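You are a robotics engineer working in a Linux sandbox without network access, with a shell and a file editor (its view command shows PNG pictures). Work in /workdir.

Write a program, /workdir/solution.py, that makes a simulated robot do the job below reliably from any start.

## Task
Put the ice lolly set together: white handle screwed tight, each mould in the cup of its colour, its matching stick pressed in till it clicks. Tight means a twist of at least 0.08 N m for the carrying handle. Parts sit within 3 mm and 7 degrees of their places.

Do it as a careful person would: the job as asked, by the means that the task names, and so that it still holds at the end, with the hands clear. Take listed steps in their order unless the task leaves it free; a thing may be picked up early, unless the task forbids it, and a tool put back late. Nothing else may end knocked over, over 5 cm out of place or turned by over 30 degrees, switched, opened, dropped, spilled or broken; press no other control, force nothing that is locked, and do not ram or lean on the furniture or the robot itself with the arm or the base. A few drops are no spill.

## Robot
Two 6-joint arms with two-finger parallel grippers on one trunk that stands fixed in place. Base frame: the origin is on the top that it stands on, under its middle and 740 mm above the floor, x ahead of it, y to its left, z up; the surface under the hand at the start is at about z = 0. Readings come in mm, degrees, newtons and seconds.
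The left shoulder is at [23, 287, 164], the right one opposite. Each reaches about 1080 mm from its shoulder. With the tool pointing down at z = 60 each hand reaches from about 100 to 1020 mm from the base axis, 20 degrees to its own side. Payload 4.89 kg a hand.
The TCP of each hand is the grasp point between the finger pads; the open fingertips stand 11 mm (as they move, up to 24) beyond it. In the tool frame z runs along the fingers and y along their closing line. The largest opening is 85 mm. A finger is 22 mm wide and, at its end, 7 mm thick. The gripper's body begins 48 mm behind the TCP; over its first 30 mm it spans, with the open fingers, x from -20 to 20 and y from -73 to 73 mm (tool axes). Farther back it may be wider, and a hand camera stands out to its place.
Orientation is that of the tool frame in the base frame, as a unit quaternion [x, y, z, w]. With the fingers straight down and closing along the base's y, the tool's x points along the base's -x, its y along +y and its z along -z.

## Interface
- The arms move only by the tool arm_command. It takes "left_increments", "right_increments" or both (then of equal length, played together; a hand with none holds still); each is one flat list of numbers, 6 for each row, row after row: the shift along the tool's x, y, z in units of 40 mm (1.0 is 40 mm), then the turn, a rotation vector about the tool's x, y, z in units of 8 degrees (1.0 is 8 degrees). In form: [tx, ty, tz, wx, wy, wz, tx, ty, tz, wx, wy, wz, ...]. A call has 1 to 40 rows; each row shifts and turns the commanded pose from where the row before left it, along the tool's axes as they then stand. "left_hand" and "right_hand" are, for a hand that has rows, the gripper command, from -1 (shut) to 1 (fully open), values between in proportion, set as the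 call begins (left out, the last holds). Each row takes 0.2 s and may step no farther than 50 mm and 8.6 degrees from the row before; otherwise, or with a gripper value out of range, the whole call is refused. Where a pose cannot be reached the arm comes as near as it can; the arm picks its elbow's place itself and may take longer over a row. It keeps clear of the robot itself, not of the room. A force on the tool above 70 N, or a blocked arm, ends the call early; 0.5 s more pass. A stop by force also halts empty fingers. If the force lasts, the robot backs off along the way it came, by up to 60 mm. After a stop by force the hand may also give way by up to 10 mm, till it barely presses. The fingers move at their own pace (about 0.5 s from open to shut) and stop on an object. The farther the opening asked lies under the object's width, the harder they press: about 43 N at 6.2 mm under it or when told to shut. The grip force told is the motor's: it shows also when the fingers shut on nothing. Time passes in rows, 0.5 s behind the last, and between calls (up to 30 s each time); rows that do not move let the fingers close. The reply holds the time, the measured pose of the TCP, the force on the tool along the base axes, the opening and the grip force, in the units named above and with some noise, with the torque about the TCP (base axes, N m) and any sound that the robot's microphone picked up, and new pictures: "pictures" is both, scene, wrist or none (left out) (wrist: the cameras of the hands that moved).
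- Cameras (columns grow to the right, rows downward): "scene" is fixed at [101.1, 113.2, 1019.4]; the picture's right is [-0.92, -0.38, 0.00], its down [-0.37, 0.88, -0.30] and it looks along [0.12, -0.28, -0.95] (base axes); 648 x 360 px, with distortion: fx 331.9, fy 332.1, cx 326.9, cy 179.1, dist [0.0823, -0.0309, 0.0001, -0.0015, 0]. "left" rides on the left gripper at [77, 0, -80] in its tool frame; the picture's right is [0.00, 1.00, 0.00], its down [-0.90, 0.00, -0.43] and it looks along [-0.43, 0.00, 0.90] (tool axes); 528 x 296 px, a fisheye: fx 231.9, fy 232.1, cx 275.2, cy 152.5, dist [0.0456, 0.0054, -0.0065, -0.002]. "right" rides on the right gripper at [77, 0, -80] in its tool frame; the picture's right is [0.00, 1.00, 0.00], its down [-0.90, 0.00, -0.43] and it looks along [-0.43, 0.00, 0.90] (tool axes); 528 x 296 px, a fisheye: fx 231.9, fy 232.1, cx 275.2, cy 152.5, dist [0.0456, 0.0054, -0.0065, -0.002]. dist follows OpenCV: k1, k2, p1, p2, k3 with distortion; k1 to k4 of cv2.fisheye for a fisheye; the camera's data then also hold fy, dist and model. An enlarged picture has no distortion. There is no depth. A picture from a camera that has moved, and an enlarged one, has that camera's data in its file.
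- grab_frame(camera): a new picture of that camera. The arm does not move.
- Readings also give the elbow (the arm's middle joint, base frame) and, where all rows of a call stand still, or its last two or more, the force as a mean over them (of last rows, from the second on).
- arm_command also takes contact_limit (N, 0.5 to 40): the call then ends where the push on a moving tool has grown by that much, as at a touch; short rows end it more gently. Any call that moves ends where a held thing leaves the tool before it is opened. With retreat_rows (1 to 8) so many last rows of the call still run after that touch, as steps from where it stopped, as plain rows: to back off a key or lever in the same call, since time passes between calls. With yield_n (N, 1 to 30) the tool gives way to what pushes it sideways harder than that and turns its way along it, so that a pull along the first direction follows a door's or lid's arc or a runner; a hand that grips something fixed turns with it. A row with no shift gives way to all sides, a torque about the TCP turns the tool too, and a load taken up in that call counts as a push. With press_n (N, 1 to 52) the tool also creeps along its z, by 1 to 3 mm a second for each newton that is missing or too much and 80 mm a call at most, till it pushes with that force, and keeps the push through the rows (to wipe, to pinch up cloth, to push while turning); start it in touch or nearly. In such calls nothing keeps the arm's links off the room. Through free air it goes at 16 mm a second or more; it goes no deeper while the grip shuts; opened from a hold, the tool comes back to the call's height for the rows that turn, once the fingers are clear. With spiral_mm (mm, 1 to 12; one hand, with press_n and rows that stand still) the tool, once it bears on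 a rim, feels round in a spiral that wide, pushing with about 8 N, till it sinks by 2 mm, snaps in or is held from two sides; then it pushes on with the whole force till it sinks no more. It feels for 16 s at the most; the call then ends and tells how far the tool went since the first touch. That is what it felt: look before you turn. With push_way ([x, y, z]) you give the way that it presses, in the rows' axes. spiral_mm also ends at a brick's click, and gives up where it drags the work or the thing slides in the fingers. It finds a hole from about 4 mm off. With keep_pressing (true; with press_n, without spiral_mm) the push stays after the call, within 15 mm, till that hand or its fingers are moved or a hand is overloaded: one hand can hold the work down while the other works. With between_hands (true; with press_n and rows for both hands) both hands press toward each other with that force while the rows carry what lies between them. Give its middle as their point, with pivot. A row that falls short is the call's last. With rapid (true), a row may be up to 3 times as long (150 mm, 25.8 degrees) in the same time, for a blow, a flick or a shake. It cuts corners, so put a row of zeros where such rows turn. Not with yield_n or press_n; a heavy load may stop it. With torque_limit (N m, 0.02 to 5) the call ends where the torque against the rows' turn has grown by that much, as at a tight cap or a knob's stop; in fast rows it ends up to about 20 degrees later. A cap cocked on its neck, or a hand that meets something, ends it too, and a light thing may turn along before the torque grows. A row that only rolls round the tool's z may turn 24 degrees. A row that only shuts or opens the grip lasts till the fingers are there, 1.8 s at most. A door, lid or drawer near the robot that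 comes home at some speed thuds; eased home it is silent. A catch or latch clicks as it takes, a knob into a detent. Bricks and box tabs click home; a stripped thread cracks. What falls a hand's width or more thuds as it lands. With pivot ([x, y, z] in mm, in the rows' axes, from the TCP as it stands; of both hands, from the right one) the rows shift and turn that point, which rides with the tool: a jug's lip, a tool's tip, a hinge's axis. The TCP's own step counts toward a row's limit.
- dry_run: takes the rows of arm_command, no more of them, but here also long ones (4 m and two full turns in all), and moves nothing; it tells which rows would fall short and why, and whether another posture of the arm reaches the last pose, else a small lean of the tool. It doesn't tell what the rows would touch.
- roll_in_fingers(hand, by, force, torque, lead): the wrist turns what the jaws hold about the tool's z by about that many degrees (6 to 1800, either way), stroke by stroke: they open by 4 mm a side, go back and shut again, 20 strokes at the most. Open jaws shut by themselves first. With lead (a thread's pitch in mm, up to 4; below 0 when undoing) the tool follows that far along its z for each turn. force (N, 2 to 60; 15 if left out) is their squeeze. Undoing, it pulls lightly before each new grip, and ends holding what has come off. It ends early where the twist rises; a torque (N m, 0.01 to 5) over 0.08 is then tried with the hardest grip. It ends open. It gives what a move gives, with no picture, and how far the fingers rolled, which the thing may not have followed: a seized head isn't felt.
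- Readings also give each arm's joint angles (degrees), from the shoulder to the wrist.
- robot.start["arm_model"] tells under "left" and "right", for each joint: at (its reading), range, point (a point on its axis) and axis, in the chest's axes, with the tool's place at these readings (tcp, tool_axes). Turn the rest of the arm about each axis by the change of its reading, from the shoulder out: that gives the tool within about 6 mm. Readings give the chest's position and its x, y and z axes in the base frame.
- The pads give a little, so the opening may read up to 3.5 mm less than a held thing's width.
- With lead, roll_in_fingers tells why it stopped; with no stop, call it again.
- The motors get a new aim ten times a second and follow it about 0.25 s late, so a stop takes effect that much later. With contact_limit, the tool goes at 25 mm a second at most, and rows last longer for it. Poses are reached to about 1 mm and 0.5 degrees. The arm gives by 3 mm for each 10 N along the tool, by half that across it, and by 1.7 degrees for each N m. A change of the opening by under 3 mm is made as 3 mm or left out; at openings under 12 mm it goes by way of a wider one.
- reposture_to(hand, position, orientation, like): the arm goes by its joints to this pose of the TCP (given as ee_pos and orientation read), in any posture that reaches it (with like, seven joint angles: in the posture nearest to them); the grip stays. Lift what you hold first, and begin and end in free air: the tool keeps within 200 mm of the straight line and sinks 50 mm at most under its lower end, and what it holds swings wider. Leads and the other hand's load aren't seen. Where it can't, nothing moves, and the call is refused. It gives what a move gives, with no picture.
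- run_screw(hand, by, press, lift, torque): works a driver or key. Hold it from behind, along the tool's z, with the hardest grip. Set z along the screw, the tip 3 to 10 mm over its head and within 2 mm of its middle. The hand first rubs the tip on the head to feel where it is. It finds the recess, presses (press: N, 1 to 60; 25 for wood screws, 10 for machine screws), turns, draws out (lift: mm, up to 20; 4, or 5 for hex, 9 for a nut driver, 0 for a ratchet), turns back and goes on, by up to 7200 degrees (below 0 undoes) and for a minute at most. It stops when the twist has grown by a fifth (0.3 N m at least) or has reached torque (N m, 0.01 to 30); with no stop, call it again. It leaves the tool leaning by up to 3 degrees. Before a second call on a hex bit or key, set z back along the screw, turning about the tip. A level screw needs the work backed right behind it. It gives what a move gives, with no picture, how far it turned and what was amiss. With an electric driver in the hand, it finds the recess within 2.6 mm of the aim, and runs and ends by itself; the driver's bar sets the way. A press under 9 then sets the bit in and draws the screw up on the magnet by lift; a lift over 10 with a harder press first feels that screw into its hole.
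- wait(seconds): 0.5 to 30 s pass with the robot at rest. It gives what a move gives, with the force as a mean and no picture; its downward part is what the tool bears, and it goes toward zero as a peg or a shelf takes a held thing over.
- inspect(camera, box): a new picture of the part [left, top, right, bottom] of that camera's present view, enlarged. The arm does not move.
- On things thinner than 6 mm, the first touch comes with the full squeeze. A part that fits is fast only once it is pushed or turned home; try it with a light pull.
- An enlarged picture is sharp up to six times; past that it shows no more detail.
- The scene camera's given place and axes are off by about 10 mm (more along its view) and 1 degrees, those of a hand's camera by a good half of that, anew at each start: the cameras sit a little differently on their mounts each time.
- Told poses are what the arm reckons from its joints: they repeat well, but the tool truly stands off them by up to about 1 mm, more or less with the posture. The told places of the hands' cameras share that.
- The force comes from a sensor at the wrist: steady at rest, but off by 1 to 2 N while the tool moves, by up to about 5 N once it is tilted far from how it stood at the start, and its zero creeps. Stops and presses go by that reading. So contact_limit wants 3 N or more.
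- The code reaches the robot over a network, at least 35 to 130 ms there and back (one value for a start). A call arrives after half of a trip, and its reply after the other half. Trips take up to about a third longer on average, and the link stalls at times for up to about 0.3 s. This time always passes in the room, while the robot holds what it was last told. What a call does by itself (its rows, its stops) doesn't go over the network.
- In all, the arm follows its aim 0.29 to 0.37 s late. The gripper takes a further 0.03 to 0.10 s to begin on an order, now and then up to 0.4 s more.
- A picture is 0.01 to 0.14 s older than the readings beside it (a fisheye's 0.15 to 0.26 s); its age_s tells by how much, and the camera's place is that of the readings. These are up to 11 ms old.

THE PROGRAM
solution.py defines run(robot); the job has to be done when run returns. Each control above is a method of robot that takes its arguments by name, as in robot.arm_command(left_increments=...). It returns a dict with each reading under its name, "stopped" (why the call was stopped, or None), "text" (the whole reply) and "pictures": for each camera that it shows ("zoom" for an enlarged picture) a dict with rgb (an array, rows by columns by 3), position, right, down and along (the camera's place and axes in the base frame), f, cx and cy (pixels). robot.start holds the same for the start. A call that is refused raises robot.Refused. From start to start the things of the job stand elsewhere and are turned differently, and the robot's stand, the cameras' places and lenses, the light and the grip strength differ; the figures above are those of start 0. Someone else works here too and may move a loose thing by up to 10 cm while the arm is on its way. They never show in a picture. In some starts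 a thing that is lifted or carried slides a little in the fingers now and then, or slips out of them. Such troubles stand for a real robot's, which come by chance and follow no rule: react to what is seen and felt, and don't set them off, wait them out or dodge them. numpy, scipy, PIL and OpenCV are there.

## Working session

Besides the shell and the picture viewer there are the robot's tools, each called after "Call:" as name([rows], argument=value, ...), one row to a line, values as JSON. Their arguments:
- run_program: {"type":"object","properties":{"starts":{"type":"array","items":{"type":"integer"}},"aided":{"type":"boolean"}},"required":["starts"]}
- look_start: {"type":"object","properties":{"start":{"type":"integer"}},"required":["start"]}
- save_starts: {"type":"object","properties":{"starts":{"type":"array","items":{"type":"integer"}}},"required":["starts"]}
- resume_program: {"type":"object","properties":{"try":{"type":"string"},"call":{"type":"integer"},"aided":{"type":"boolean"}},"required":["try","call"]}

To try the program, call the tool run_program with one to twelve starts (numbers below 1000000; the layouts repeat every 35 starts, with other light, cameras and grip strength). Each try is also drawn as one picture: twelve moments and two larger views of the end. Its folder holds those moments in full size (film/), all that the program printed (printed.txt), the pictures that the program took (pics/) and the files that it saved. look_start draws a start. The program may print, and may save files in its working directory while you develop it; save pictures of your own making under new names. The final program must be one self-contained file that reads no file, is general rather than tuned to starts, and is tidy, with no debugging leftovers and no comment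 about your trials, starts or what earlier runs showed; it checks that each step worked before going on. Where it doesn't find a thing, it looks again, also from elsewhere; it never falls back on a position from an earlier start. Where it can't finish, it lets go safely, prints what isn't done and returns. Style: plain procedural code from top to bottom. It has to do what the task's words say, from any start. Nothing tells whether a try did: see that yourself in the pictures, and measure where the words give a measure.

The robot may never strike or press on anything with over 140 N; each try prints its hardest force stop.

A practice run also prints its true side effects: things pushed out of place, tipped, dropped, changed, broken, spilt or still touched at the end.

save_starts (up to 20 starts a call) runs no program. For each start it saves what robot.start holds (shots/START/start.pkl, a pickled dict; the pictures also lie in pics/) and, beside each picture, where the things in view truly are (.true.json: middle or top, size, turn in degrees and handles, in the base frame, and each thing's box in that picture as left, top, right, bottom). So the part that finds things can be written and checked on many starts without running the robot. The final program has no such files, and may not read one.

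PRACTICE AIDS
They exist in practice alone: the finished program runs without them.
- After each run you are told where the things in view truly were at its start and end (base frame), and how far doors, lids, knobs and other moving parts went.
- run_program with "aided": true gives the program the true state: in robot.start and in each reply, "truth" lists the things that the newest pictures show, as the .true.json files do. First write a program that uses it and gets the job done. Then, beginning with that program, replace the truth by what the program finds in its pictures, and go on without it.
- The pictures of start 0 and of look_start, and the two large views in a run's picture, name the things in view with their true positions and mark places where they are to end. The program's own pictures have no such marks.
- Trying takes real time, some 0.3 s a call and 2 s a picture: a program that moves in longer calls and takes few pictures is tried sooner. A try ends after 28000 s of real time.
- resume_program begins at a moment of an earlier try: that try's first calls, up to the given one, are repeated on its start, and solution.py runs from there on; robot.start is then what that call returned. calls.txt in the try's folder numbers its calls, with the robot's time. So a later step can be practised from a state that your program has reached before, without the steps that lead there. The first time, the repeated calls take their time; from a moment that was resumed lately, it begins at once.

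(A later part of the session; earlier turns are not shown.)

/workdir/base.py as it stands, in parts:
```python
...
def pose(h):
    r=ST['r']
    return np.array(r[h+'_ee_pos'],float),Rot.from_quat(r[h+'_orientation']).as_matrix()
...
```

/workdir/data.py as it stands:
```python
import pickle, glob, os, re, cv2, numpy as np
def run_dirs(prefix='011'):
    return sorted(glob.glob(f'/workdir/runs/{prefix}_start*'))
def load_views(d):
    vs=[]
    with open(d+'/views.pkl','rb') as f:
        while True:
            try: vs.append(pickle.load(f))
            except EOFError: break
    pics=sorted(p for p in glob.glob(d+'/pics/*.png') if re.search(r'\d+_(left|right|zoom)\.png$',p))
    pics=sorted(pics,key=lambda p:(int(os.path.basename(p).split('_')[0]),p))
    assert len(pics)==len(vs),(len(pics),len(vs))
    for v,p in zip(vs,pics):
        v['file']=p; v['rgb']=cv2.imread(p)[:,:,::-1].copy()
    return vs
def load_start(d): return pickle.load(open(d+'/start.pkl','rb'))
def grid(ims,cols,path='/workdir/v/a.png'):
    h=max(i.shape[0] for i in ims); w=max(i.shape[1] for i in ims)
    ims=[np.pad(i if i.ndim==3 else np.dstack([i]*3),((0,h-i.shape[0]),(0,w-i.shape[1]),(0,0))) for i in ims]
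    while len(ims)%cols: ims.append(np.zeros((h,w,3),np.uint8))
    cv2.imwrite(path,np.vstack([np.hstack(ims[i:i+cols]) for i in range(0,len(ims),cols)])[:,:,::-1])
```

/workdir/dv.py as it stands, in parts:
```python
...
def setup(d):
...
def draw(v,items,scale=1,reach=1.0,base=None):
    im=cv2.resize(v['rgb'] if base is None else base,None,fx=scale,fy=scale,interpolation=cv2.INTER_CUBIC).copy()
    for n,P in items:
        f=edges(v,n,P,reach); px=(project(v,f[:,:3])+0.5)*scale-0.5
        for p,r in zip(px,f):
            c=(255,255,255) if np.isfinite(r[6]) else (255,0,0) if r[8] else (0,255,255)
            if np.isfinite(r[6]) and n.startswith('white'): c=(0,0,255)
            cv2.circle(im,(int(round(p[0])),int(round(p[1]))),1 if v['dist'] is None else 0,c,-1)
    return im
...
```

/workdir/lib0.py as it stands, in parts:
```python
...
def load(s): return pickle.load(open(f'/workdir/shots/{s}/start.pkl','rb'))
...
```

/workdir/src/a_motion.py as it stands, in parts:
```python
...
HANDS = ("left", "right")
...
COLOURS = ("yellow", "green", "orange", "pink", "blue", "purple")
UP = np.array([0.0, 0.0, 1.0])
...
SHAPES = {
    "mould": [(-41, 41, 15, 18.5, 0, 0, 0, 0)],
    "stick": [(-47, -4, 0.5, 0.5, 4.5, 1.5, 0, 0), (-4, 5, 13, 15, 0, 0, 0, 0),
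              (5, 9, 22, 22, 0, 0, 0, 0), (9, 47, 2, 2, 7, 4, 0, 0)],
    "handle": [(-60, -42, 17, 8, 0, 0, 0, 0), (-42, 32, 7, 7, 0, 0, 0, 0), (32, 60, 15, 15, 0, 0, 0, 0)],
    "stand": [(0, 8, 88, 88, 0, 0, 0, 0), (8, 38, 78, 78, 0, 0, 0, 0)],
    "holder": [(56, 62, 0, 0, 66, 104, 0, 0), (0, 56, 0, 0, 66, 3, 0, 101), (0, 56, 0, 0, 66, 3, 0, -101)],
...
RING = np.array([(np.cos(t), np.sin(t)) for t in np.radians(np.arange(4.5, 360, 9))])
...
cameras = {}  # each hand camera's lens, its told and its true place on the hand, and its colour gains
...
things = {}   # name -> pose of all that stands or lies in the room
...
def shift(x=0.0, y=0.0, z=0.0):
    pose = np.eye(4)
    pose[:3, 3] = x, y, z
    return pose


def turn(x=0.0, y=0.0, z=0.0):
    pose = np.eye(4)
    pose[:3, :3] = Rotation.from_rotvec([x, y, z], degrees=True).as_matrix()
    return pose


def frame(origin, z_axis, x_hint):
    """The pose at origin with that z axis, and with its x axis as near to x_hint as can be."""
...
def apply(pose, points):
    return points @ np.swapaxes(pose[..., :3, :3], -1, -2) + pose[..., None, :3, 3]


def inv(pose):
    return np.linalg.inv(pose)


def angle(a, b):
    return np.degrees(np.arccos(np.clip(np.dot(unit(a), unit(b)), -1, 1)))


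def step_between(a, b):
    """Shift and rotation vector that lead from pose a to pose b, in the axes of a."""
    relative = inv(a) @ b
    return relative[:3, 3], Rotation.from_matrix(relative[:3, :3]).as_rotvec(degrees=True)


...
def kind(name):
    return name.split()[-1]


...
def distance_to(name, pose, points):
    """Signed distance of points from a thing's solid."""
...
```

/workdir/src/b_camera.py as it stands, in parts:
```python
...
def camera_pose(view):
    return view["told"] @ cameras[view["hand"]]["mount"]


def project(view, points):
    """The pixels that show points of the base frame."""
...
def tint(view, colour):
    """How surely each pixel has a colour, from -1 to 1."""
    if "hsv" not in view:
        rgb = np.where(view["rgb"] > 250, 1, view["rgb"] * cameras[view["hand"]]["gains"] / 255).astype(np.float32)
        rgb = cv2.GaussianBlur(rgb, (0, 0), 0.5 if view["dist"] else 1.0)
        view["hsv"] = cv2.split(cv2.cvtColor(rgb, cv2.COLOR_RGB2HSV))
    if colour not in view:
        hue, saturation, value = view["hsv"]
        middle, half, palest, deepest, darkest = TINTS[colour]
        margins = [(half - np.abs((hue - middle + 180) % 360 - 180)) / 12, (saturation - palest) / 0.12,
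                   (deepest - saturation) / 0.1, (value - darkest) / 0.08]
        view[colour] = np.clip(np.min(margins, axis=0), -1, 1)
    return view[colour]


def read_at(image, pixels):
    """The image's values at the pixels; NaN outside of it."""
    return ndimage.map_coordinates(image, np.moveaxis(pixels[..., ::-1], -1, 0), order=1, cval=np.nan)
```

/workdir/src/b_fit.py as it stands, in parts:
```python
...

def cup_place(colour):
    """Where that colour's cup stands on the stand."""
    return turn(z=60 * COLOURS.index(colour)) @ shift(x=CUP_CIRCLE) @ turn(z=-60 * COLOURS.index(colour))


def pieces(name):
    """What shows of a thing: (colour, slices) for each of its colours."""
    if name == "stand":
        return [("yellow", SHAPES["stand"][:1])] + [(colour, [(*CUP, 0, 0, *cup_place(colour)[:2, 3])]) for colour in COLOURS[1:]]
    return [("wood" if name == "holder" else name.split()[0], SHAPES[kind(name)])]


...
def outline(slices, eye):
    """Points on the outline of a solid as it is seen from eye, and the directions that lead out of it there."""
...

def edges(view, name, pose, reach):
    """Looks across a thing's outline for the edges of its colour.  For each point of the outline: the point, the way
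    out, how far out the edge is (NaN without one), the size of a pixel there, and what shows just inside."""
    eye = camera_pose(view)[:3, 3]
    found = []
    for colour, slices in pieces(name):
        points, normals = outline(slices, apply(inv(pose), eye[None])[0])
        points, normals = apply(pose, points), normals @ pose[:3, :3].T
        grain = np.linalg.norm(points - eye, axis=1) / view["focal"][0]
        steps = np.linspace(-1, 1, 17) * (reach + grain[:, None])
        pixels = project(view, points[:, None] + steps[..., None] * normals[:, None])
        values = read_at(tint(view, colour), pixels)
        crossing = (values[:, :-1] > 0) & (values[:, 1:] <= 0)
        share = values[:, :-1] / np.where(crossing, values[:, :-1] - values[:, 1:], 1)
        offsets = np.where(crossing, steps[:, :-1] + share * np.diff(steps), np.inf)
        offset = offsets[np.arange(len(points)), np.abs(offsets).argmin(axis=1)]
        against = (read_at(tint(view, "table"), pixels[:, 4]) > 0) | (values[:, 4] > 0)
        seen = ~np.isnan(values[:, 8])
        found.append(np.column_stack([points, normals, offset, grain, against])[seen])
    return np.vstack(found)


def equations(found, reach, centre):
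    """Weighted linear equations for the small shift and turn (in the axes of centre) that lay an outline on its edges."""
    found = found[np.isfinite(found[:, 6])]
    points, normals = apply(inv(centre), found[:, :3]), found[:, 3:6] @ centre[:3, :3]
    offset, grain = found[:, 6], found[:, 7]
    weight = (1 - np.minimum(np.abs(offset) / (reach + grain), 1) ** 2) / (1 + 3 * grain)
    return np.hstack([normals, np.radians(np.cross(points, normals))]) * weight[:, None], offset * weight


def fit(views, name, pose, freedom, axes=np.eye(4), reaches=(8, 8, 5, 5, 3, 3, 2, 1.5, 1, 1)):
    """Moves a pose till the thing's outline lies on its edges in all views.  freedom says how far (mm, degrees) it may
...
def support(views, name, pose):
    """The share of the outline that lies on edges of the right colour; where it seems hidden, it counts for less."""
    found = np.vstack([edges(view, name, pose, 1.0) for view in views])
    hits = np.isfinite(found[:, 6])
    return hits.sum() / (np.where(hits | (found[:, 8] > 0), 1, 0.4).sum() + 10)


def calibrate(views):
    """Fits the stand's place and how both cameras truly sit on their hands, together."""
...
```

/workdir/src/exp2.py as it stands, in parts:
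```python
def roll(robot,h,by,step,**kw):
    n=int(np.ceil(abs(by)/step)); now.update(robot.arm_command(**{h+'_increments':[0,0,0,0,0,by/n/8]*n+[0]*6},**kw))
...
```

View /workdir/v/a.png

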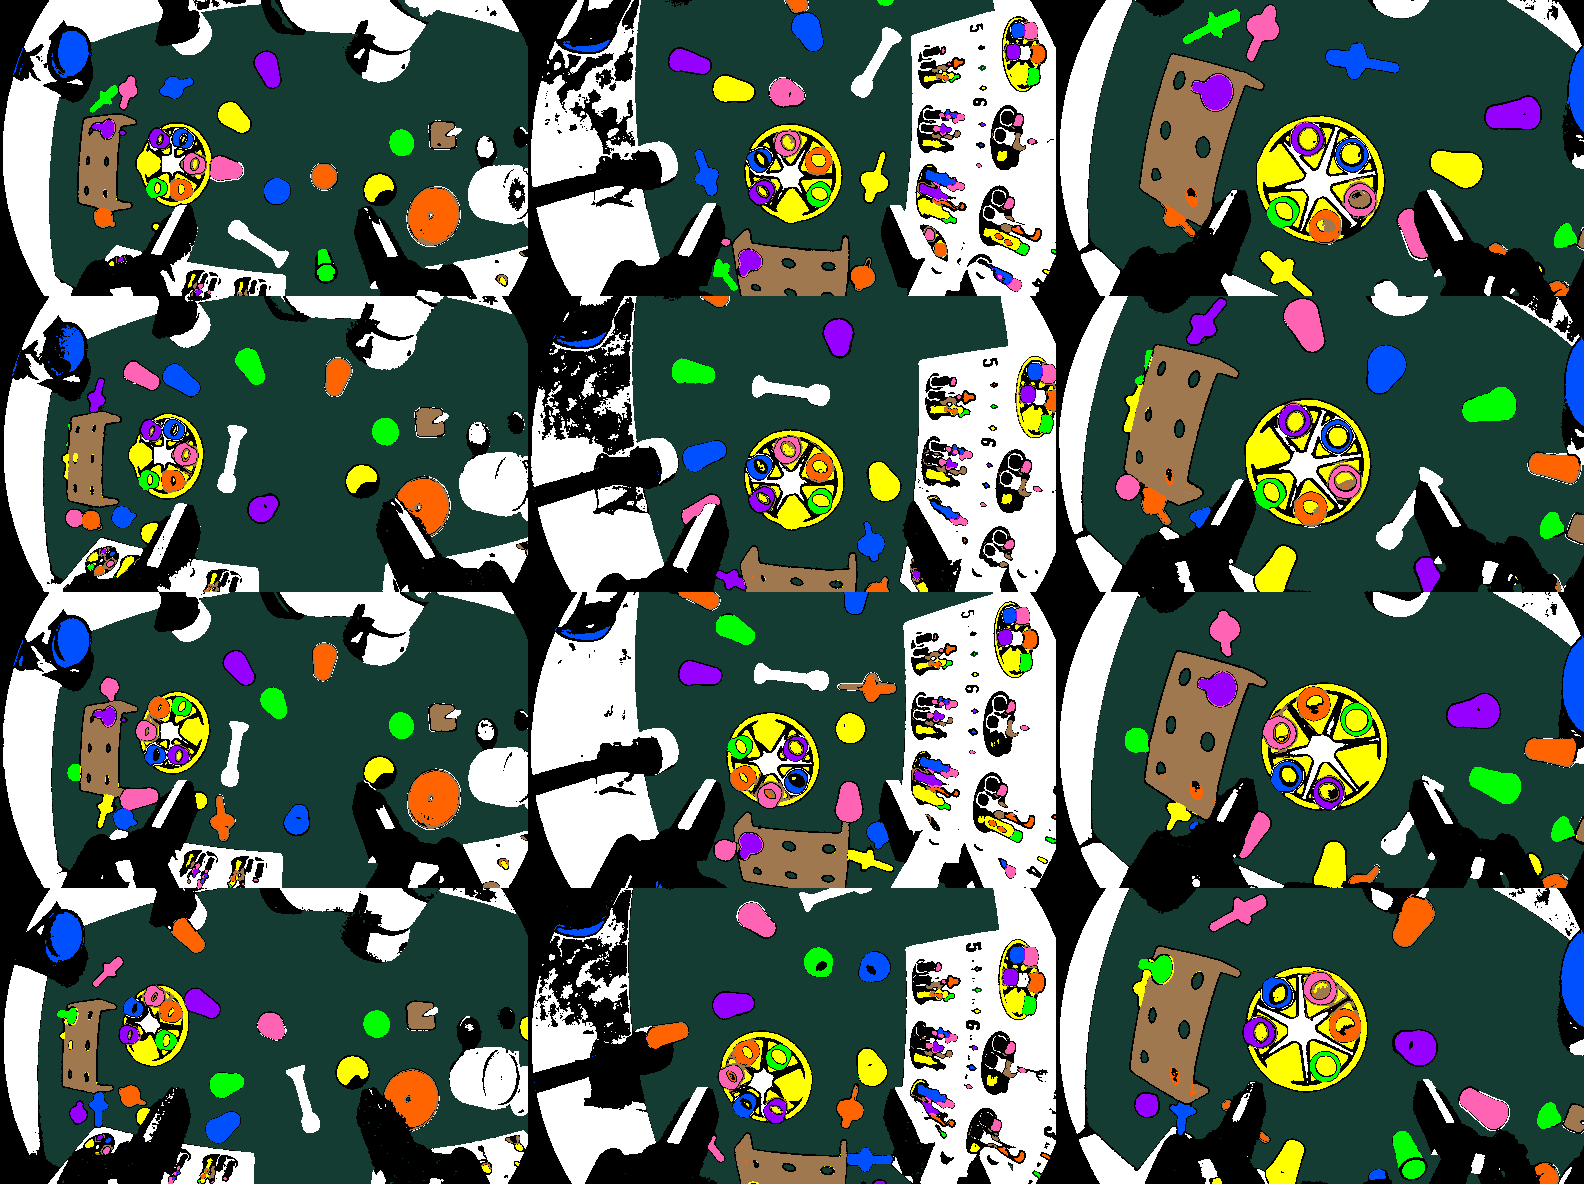

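```bash
cd /workdir && cat > t6.py <<'EOF'
exec(open('dv.py').read())
import pickle
D=[]
for d in run_dirs():
    vs,T=setup(d)
    things['stand']=T['stand'].copy(); calibrate(vs[2:10])
    for v in vs[10:]:
        tool=v['tools'][v['hand']]
        n=min((k for k in T if k.split()[-1] in('mould','stick','handle')),key=lambda k:np.hypot(*(T[k][:2,3]-tool[:2,3])))
        P=T[n]; lying=abs(P[2,2])<0.9
        axes=frame([0,0,0],UP,P[:3,2]) if lying else np.eye(4)
        P2=fit([v],n,P,[9,9,0.01,9 if lying else .01,0.01,9],axes)
        s=support([v],n,P2)
        D.append((d[-3:],n,s,P2[:3,3]-P[:3,3],draw(v,[(n,P2)]),lying))
for k in ('handle','stick','mould'):
    E=np.array([x[3] for x in D if x[1].endswith(k)]); S=np.array([x[2] for x in D if x[1].endswith(k)])
    print(k,len(E),'mean',E.mean(0).round(2),'sd',E.std(0).round(2),'support',np.percentile(S,[0,10,50,90]).round(2))
pick=lambda k,l,n:[x[4] for x in D if x[1].endswith(k) and x[5]==l][:n]
grid(pick('handle',True,2)+pick('stick',True,3)+pick('stick',False,1)+pick('mould',False,3),3)
EOF
python3 t6.py
```

```text
handle 11 mean [ 1.74  1.27 -0.  ] sd [1.53 1.59 0.  ] support [0.7  0.71 0.73 0.77]
stick 44 mean [ 0.84  0.06 -0.  ] sd [2.01 1.65 0.  ] support [0.07 0.1  0.74 0.79]
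mould 32 mean [ 0.63  1.87 -0.  ] sd [0.79 1.21 0.  ] support [0.31 0.49 0.69 0.88]
```

View /workdir/v/a.png

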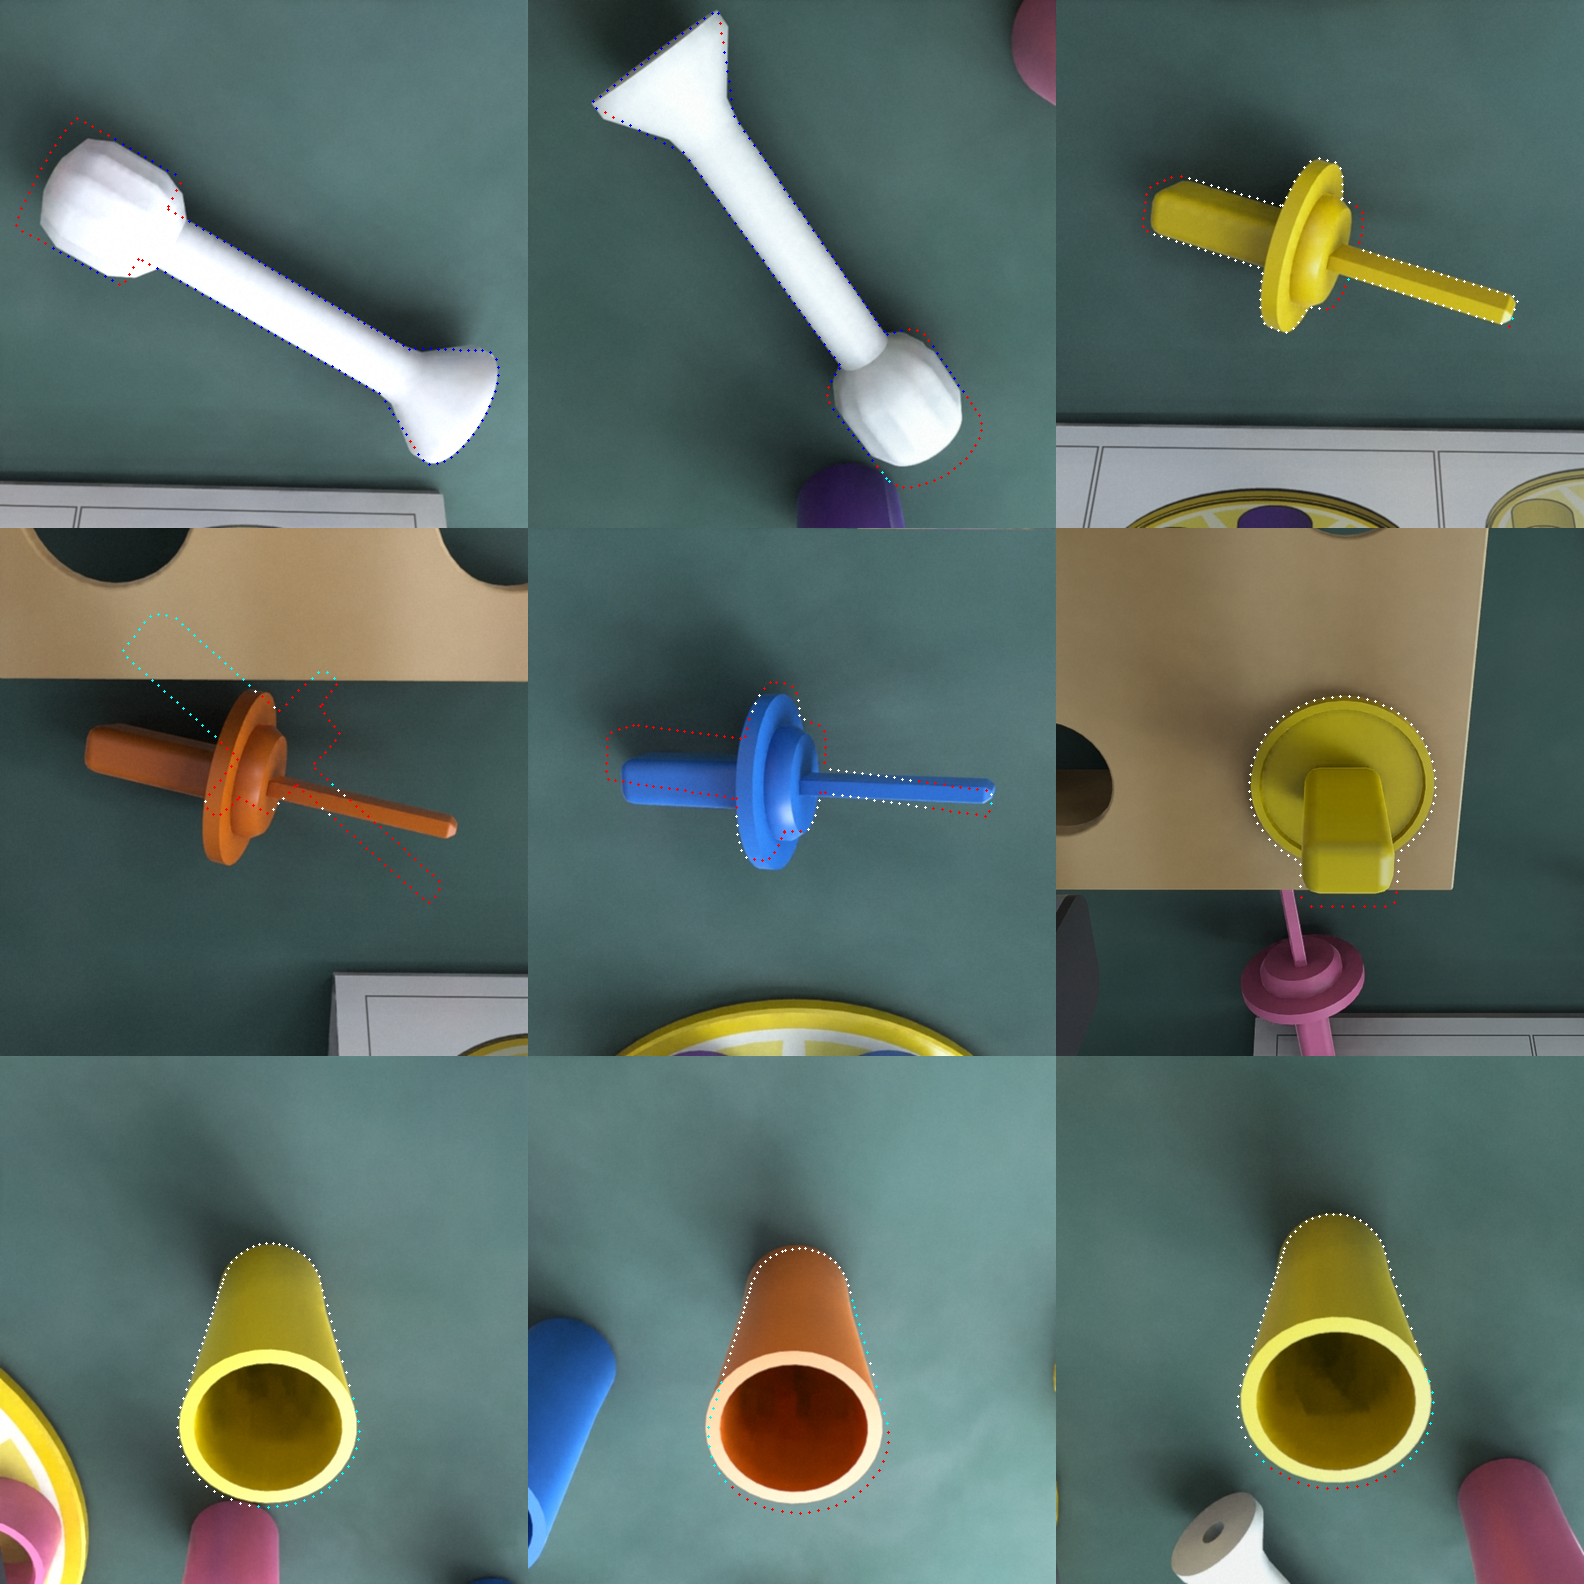

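```bash
cd /workdir && python3 - <<'EOF'
p='/workdir/src/b_fit.py'; s=open(p).read()
a=s.index('def edges('); b=s.index('def equations(')
s=s[:a]+'''def edges(view, name, pose, reach):
    """Looks across a thing's outline for the edges of its colour.  A row for each point of the outline: the point, the
    way out, how far out the edge is (NaN without one), the size of a pixel there, and whether it is in plain sight."""
    eye = camera_pose(view)[:3, 3]
    found = []
    for colour, slices in pieces(name):
        points, normals = outline(slices, apply(inv(pose), eye[None])[0])
        points, normals = apply(pose, points), normals @ pose[:3, :3].T
        pixels = project(view, points)
        outward = project(view, points + normals) - pixels
        grain = 1 / np.maximum(np.linalg.norm(outward, axis=1, keepdims=True), 0.01)
        span = reach + 2.5 * grain
        steps = np.linspace(-1, 1, 21) * span
        middles, aside = (steps[:, 1:] + steps[:, :-1]) / 2, span / 20 + 1.2 * grain + 0.2

        def across(image, offsets):
            return read_at(image, pixels[:, None] + offsets[..., None] * outward[:, None])

        inside, outside = across(tint(view, colour), middles - aside), across(tint(view, colour), middles + aside)
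        glare = (across(view["hsv"][2], middles - aside) > 0.96) & (outside < 0)
        change = np.sum(np.diff(across(view["smooth"], steps), axis=1) ** 2, axis=2)
        peak = (change >= np.roll(change, 1, axis=1)) & (change >= np.roll(change, -1, axis=1))
        merit = np.where(peak & ((inside - outside > 0.5) | glare), change * (1 - (middles / span) ** 2) ** 3, 0)
        best = merit.argmax(axis=1)[:, None]
        around = np.nan_to_num(change) ** 2 * (np.abs(np.arange(20) - best) <= 2) + 1e-20
        offset = np.where(merit.max(axis=1) > 0, np.sum(around * middles, axis=1) / around.sum(axis=1), np.nan)
        plain = (across(tint(view, "table"), -aside)[:, 0] > 0) | (inside[:, 10] > 0)
        found.append(np.column_stack([points, normals, offset, grain, plain])[~np.isnan(inside[:, 10])])
    return np.vstack(found)


'''+s[b:]
s=s.replace("hits = np.isfinite(found[:, 6])","hits = np.abs(found[:, 6]) < 0.8 + 0.8 * found[:, 7]")
s=s.replace("np.abs(offset) / (reach + grain)","np.abs(offset) / (reach + 1.5 * grain)")
open(p,'w').write(s)
p='/workdir/src/b_camera.py'; s=open(p).read()
s=s.replace('''        rgb = cv2.GaussianBlur(rgb, (0, 0), 0.5 if view["dist"] else 1.0)
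        view["hsv"] = cv2.split(cv2.cvtColor(rgb, cv2.COLOR_RGB2HSV))''','''        view["smooth"] = cv2.GaussianBlur(rgb, (0, 0), 0.5 if view["dist"] else 1.0)
        view["hsv"] = cv2.split(cv2.cvtColor(view["smooth"], cv2.COLOR_RGB2HSV))''')
a=s.index('def read_at(')
s=s[:a]+'''def read_at(image, pixels):
    """The image's values at the pixels (rows, columns, 2); NaN outside of it."""
    return cv2.remap(image, pixels.astype(np.float32), None, cv2.INTER_LINEAR, borderValue=(np.nan,) * 4)
'''
open(p,'w').write(s)
p='/workdir/src/a_motion.py'; s=open(p).read()
a=s.index('    "mould": [('); b=s.index('    "stand": [(')
s=s[:a]+'''    "mould": [(-41, 41, 15, 18, 0, 0, 0, 0)],
    "stick": [(-47, -3, 0.8, 0.8, 4.2, 1.2, 0, 0), (-3, 4.5, 12, 14, 0, 0, 0, 0),
              (4.5, 9, 21.5, 21.5, 0, 0, 0, 0), (9, 46, 2.5, 2.5, 6.5, 3.5, 0, 0)],
    "handle": [(-60, -58, 17, 17, 0, 0, 0, 0), (-58, -42, 17, 7.5, 0, 0, 0, 0), (-42, 29, 7, 7, 0, 0, 0, 0),
               (29, 36, 8, 15, 0, 0, 0, 0), (36, 53, 15, 15, 0, 0, 0, 0), (53, 60, 15, 8, 0, 0, 0, 0)],
'''+s[b:]
open(p,'w').write(s)
EOF
sed -i 's/if np.isfinite(r\[6\]) else (255,0,0)/if abs(r[6])<0.8+0.8*r[7] else (255,0,0)/; s/if np.isfinite(r\[6\]) and n/if abs(r[6])<0.8+0.8*r[7] and n/' dv.py
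python3 t6.py
```

```text
handle 11 mean [1.58 0.63 0.  ] sd [1.07 0.91 0.  ] support [0.81 0.81 0.88 0.9 ]
stick 44 mean [1.28 0.6  0.  ] sd [1.97 1.34 0.  ] support [0.06 0.16 0.82 0.87]
mould 32 mean [0.2  0.72 0.  ] sd [0.68 0.72 0.  ] support [0.59 0.7  0.85 0.89]
```

```bash
cd /workdir && cat > src/b_find.py <<'EOF'


# ---------------------------------------------------------------- finding things

def evidence(views, colour, points):
    """From -1 to 1: how well the views agree that the points (rows, columns, 3) lie in a thing of that colour."""
    total, count = 0, 1
    for view in views:
        votes = np.where(tint(view, colour) > 0, 1, np.where(tint(view, "table") > 0, -1, -0.25)).astype(np.float32)
        value = read_at(votes, project(view, points))
        total, count = total + np.nan_to_num(value), count + ~np.isnan(value)
    return total / count


def scan(views, pattern, yaws):
    """The pose on the table at which a pattern of (colour, x, y, z, weight) matches best, and how well."""
    step = 3
    x, y = np.meshgrid(np.arange(-30, 690, step), np.arange(-780, 480, step), indexing="ij")
    maps = {(colour, z): cv2.blur(evidence(views, colour, np.dstack([x, y, 0 * x + z])), (3, 3))
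            for colour, z in {(row[0], row[3]) for row in pattern}}
    best, pose = -np.inf, None
    for yaw in yaws:
        total = 0
        for colour, dx, dy, z, weight in pattern:
            dx, dy = turn(z=yaw)[:2, :2] @ [dx, dy] / step
            total = total + weight * cv2.warpAffine(maps[colour, z], np.array([[1, 0, -dy], [0, 1, -dx]]), x.shape[::-1])
        if total.max() > best:
            best, pose = total.max(), shift(x.flat[total.argmax()], y.flat[total.argmax()]) @ turn(z=yaw)
    return pose, best / sum(row[4] > 0 for row in pattern)


def scan_for_stand(views):
    pattern = [(colour, *(cup_place(colour)[:2, 3] + 17 * way), 28, 1) for colour in COLOURS[1:] for way in RING[::8]]
    return scan(views, pattern, range(0, 360, 8))[0]


def find_furniture(views):
    """Finds what the arms have to keep clear of: the stick holder, the leaflet and the wall by the table's edge."""
    border = np.sign(RING[::4]) * np.minimum(np.abs(RING[::4]) * 1.5, 1)
    pattern = [("wood", *(way * [66 - 8 * sign, 104 - 8 * sign]), 60, sign) for way in border for sign in (1, -1)]
    holder, match = scan(views, pattern, range(0, 180, 6))
    if match > 0.4:
        things["holder"] = fit(views, "holder", holder, ON_TABLE)
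    pattern = [("table", -5 * sign, y, 0, sign) for y in range(-200, 201, 25) for sign in (1, -1)]
    pattern += [("table", 0.73 * z, side * (210 + 6 * sign), z, sign) for z in (10, 30, 50) for side in (1, -1) for sign in (1, -1)]
    leaflet, match = scan(views, pattern, range(-6, 7))
    if match > 0.3:
        things["leaflet"] = leaflet @ turn(y=36)
    pattern = [("table", x, y, 0, np.sign(y)) for x in range(-150, 151, 30) for y in (30, 6, -6, -30)]
    edge, match = scan(views, pattern, [0])
    if match > 0.3 and edge[1, 3] < -500:
        things["walls"] = shift(things["walls"][0, 3], edge[1, 3])


def blobs(views, colour):
    """The middles of the part-sized patches of a colour over the table, the plainest first."""
    grid = np.stack(np.meshgrid(np.arange(0, 660, 7), np.arange(-640, 470, 7), np.arange(8, 170, 9)), axis=-1)
    volume = np.maximum(evidence(views, colour, grid.reshape(len(grid), -1, 3)), 0).reshape(grid.shape[:3])
    volume = ndimage.gaussian_filter(volume, 1) - ndimage.gaussian_filter(volume, 4)
    peaks = (volume == ndimage.maximum_filter(volume, 5)) & (volume > 0.08)
    return grid[peaks][np.argsort(-volume[peaks])][:14]


def guesses(views, name, seed):
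    """The likeliest poses of a part that has the seed point on its axis."""
    heights = np.linspace(1, -1, 150)
    around = 2.4 * np.arange(150)
    ways = np.column_stack([np.sqrt(1 - heights ** 2)[:, None] * np.column_stack([np.cos(around), np.sin(around)]), heights])
    slices = SHAPES[kind(name)]
    ends = slices[0][0], slices[-1][1]
    poses = np.array([frame(seed, way, [0.01, 0, 1]) for way in ways])[:, None] @ [shift(z=-z) for z in np.arange(*ends, 8)]
    poses = poses.reshape(-1, 4, 4)
    axis = np.array([(0, 0, z) for z in np.linspace(ends[0] + 4, ends[1] - 4, 10)])
    probes = np.vstack([axis + [x, y, 0] for x, y in np.vstack([RING[::10] * 11, RING[5::10] * 25])] + [axis * 1.25])
    depth = distance_to(name, np.eye(4), probes)
    inner = np.vstack([axis, axis, probes[depth < -2]])
    score = (evidence(views, name.split()[0], apply(poses, inner)).mean(axis=1)
             - np.maximum(evidence(views, name.split()[0], apply(poses, probes[depth > 3])), 0).mean(axis=1))
    best = poses[score.argmax()]
    other = np.where(poses[:, :3, 2] @ best[:3, 2] < 0.5, score, -9).argmax()
    rolls = (0, 90) if kind(name) == "stick" else (0,)
    return [(score[i], poses[i] @ turn(z=roll)) for i in (score.argmax(), other) for roll in rolls]


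def search(views, name):
    """The pose of a part anywhere over the table and in any attitude, or None."""
    options = [option for seed in blobs(views, name.split()[0]) for option in guesses(views, name, seed)]
    best, found = 0.0, None
    for _, pose in sorted(options, key=lambda option: -option[0])[:12]:
        pose = fit(views, name, pose, ANYWHERE)
        share = support(views, name, pose)
        if share > best:
            best, found = share, pose
    return found, best
EOF
cat >> src/a_motion.py <<'EOF'
EOF
python3 - <<'EOF'
p='/workdir/src/b_fit.py'; s=open(p).read()
s=s.replace("def cup_place","ON_TABLE = (20, 20, 0.001, 0.001, 0.001, 20)\nANYWHERE = (20, 20, 20, 20, 20, 20)\n\n\ndef cup_place",1)
open(p,'w').write(s)
EOF
cat > t7.py <<'EOF'
exec(open('dv.py').read())
import sys,pickle
cv2.setNumThreads(1)
NAMES=['white handle']+[c+' '+k for k in ('mould','stick') for c in COLOURS]
def one(d):
    vs,T=setup(d); V=vs[2:10]; t0=time.time(); o=[]
    things['room']=np.eye(4); things['walls']=shift(760,-560); things['leaflet']=shift(455,0)@turn(y=36)
    things['stand']=scan_for_stand(V); calibrate(V); t1=time.time()
    find_furniture(V); t2=time.time()
    e=lambda n:np.round(np.r_[step_between(T[n],things[n])],1).tolist() if n in T and n in things else None
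    o.append(f"{d[-3:]} stand {e('stand')} holder {e('holder')} leaflet {e('leaflet')} wall {things['walls'][1,3]}")
    line_=[]
    for n in NAMES:
        P,s=search(V,n)
        if P is None: line_.append(f'{n} NONE'); continue
        things[n]=P
        err=np.linalg.norm(P[:3,3]-T[n][:3,3]) if n in T else -1; a=angle(P[:3,2],T[n][:3,2]) if n in T else -1
        line_.append(f"{n[:2]}{kind(n)[0]} {s:.2f}/{err:.1f}/{a:.0f}"+('!!' if err>4 else ''))
    o.append('   '+' '.join(line_)+f' t={t1-t0:.1f},{t2-t1:.1f},{time.time()-t2:.1f}')
    pickle.dump((dict(things),{h:cameras[h]['mount'] for h in HANDS}),open(d+'/found.pkl','wb'))
    return '\n'.join(o)
if __name__=='__main__':
    from multiprocessing import Pool
    with Pool(2) as p:
        for r in p.imap(one,run_dirs(sys.argv[1] if len(sys.argv)>1 else '011')): print(r,flush=True)
EOF
OMP_NUM_THREADS=1 OPENBLAS_NUM_THREADS=1 python3 t7.py
```

```text
106 stand [-0.2, 0.2, 0.0, 0.0, 0.0, -0.2] holder [-0.7, 0.1, 0.0, 0.0, -0.0, -180.0] leaflet [1.2, 2.3, 0.8, -0.0, 0.0, 0.0] wall -540.0
   whh 0.89/1.6/1 yem 0.96/2.3/0 grm 0.92/3.2/3 orm 0.79/2.4/5 pim 0.91/0.7/2 blm 0.79/2.5/1 pum 0.95/2.4/1 yes 0.85/0.9/1 grs 0.90/0.8/1 ors 0.59/9.1/141!! pis 0.93/0.3/1 bls 0.87/1.4/32 pus 0.93/0.1/3 t=1.4,0.9,27.6
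107 stand [0.1, -0.9, 0.0, 0.0, -0.0, -0.1] holder [-0.1, -0.0, 0.0, 0.0, 0.0, -180.0] leaflet [-0.4, 3.0, -0.3, 0.0, -0.0, 0.0] wall -540.0
   whh 0.91/1.0/0 yem 0.97/1.6/0 grm 0.75/2.7/4 orm 0.91/1.3/0 pim 0.93/1.3/2 blm 0.94/0.5/0 pum 0.69/300.2/4!! yes 0.90/0.8/1 grs 0.92/0.7/1 ors 0.73/346.4/125!! pis 0.88/1.7/100 bls 0.54/521.0/126!! pus 0.86/0.7/34 t=1.3,0.9,27.5
108 stand [-0.1, -0.1, 0.0, 0.0, -0.0, 0.1] holder [-0.1, -0.0, 0.0, 0.0, 0.0, 179.9] leaflet [1.2, 0.0, 0.9, 0.6, 0.0, -0.8] wall -540.0
   whh 0.89/2.0/0 yem 0.96/2.8/0 grm 0.78/0.8/4 orm 0.94/2.5/1 pim 0.87/0.7/3 blm 0.83/2.0/1 pum 0.90/1.3/0 yes 0.85/0.7/1 grs 0.86/1.3/33 ors 0.91/0.7/1 pis 0.88/1.1/2 bls 0.89/1.1/1 pus 0.52/299.0/115!! t=1.3,0.9,32.1
110 stand [-0.5, 0.8, 0.0, 0.0, -0.0, 0.0] holder [-0.5, 1.2, -0.0, 0.0, 0.0, 180.0] leaflet [1.9, 5.4, 1.4, -0.0, 0.0, 0.0] wall -588.0
   whh 0.95/1.8/0 yem 0.85/2.6/0 grm 0.90/2.0/0 orm 0.96/2.3/3 pim 0.93/1.7/1 blm 0.94/1.9/1 pum 0.75/2.8/175 yes 0.51/22.4/119!! grs 0.75/758.9/82!! ors 0.86/1.3/33 pis 0.92/1.0/2 bls 0.53/21.7/134!! pus 0.90/2.5/1 t=1.3,0.9,31.9
111 stand [-1.4, -0.1, 0.0, 0.0, -0.0, 0.2] holder [-1.2, -0.1, -0.0, -0.0, -0.0, -179.8] leaflet [0.4, 6.0, 0.3, 0.0, -0.0, 0.0] wall -540.0
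   whh 0.85/2.3/0 yem 0.88/2.5/3 grm 0.81/3.0/2 orm 0.94/1.5/4 pim 0.94/0.9/2 blm 0.95/2.8/0 pum 0.83/1.7/2 yes 0.72/13.2/169!! grs 0.53/729.5/151!! ors 0.89/2.0/33 pis 0.74/16.7/155!! bls 0.88/1.2/33 pus 0.91/1.2/1 t=1.7,1.1,32.3
112 stand [0.7, -0.3, 0.0, 0.0, -0.0, 0.0] holder [0.5, 0.3, 0.0, -0.0, 0.0, 180.0] leaflet [-0.4, 1.0, -0.3, 0.6, 0.0, -0.8] wall -594.0
   whh 0.90/0.8/0 yem 0.79/0.7/1 grm 0.87/1.7/0 orm 0.73/4.0/1 pim 0.94/1.8/2 blm 0.90/2.2/0 pum 0.82/3.3/0 yes 0.81/1.7/1 grs 0.83/14.1/170!! ors 0.96/1.0/1 pis 0.52/446.4/48!! bls 0.84/0.3/1 pus 0.93/1.1/1 t=1.7,1.1,31.3
113 stand [-0.1, 0.0, -0.0, -0.0, -0.0, 0.3] holder [-0.3, 0.2, -0.0, 0.0, 0.0, 180.0] leaflet [0.4, 3.0, 0.3, 0.0, -0.0, 0.0] wall -537.0
   whh 0.94/1.0/0 yem 0.89/1.7/1 grm 0.87/1.9/2 orm 0.96/1.3/2 pim 0.94/1.3/0 blm 0.81/2.1/175 pum 0.96/2.0/0 yes 0.77/1.1/33 grs 0.86/1.0/1 ors 0.77/277.0/102!! pis 0.92/0.7/2 bls 0.79/0.7/1 pus 0.92/0.8/3 t=1.5,1.0,28.6
114 stand [-0.7, 0.6, 0.0, -0.0, -0.0, 0.4] holder [0.2, -0.5, -0.0, 0.0, 0.0, 179.9] leaflet [0.4, -4.0, 0.3, 0.0, -0.0, 0.0] wall -591.0
   whh 0.83/0.8/0 yem 0.85/1.1/1 grm 0.90/1.4/1 orm 0.97/1.3/2 pim 0.93/1.2/0 blm 0.84/1.4/1 pum 0.85/1.6/2 yes 0.87/0.4/2 grs 0.82/1.8/2 ors 0.90/1.4/1 pis 0.87/1.3/32 bls 0.84/1.2/81 pus 0.90/0.6/1 t=1.5,1.1,29.1
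115 stand [-1.8, -0.4, -0.0, 0.0, -0.0, -0.1] holder [-1.5, 0.2, -0.0, 0.0, 0.0, 179.9] leaflet [1.2, 3.3, 0.8, -0.0, 0.0, 0.0] wall -588.0
   whh 0.97/1.6/1 yem 0.95/2.0/0 grm 0.77/2.5/176 orm 0.92/1.1/1 pim 0.64/2.5/176 blm 0.87/3.4/2 pum 0.87/1.8/1 yes 0.87/1.3/2 grs 0.73/771.4/53!! ors 0.67/13.3/169!! pis 0.78/2.9/34 bls 0.90/1.4/1 pus 0.81/2.4/1 t=1.4,1.0,28.1
116 stand [-0.1, 1.0, 0.0, 0.0, -0.0, -0.0] holder [-1.0, 0.3, -0.0, -0.0, -0.0, -180.0] leaflet [0.4, -4.0, 0.3, 0.0, -0.0, 0.0] wall -588.0
   whh 0.90/1.8/0 yem 0.85/0.6/0 grm 0.74/2.9/175 orm 0.89/2.3/0 pim 0.90/1.3/2 blm 0.80/2.2/1 pum 0.92/2.1/0 yes 0.44/582.8/19!! grs 0.87/0.7/2 ors 0.90/1.2/33 pis 0.89/1.3/1 bls 0.49/13.0/171!! pus 0.71/15.3/163!! t=1.4,0.9,29.2
117 stand [0.1, -0.1, -0.0, 0.0, -0.0, -0.1] holder [-1.0, 0.7, -0.0, 0.0, 0.0, -180.0] leaflet [-0.5, -0.6, -0.3, -0.0, -0.0, -0.0] wall -540.0
   whh 0.97/0.8/0 yem 0.90/0.8/1 grm 0.89/2.9/2 orm 0.94/1.9/1 pim 0.83/3.6/3 blm 0.95/1.6/1 pum 0.83/5.1/7!! yes 0.85/1.4/1 grs 0.72/750.8/79!! ors 0.88/1.7/0 pis 0.91/1.1/2 bls 0.70/12.6/148!! pus 0.89/1.4/3 t=1.4,0.9,27.9
118 stand [-1.3, -0.1, -0.0, -0.0, 0.0, -0.0] holder [0.1, -0.3, -0.0, 0.0, 0.0, 179.9] leaflet [-2.0, 0.0, -1.5, 0.0, -0.0, 0.0] wall -540.0
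   whh 0.85/1.3/0 yem 0.94/1.0/0 grm 0.92/1.3/0 orm 0.79/0.9/174 pim 0.93/0.7/0 blm 0.86/2.5/2 pum 0.65/19.3/0!! yes 0.85/1.8/2 grs 0.88/1.3/1 ors 0.77/309.5/96!! pis 0.70/303.8/91!! bls 0.82/1.7/0 pus 0.47/224.3/103!! t=1.3,1.0,29.3
```

```bash
cd /workdir && cat > t8.py <<'EOF'
exec(open('dv.py').read())
import sys,pickle
ims=[]
for spec in sys.argv[1:]:
    s,n,which=spec.split(':'); n=n.replace('_',' ')
    d=glob.glob(f'runs/*_start{s}')[-1]; vs,T=setup(d); th,m=pickle.load(open(d+'/found.pkl','rb'))
    for h in HANDS: cameras[h]['mount']=m[h]
    c=(T if which=='t' else th)[n][:3,3]
    for v in vs[2:10]:
        im=draw(v,[(n,th[n])] if n in th else [],3); p=(project(v,c[None])[0]*3).astype(int)
        im=np.pad(im,((600,600),(600,600),(0,0))); p=np.clip(p,-400,[1584+400,888+400])+600
        ims.append(im[p[1]-98:p[1]+98,p[0]-98:p[0]+98])
grid(ims,8)
EOF
python3 t8.py 107:purple_mould:t 107:purple_mould:f 107:orange_stick:t 107:orange_stick:f 107:blue_stick:t 110:green_stick:t 110:green_stick:f 115:green_mould:t
```

```text
(no output)
```

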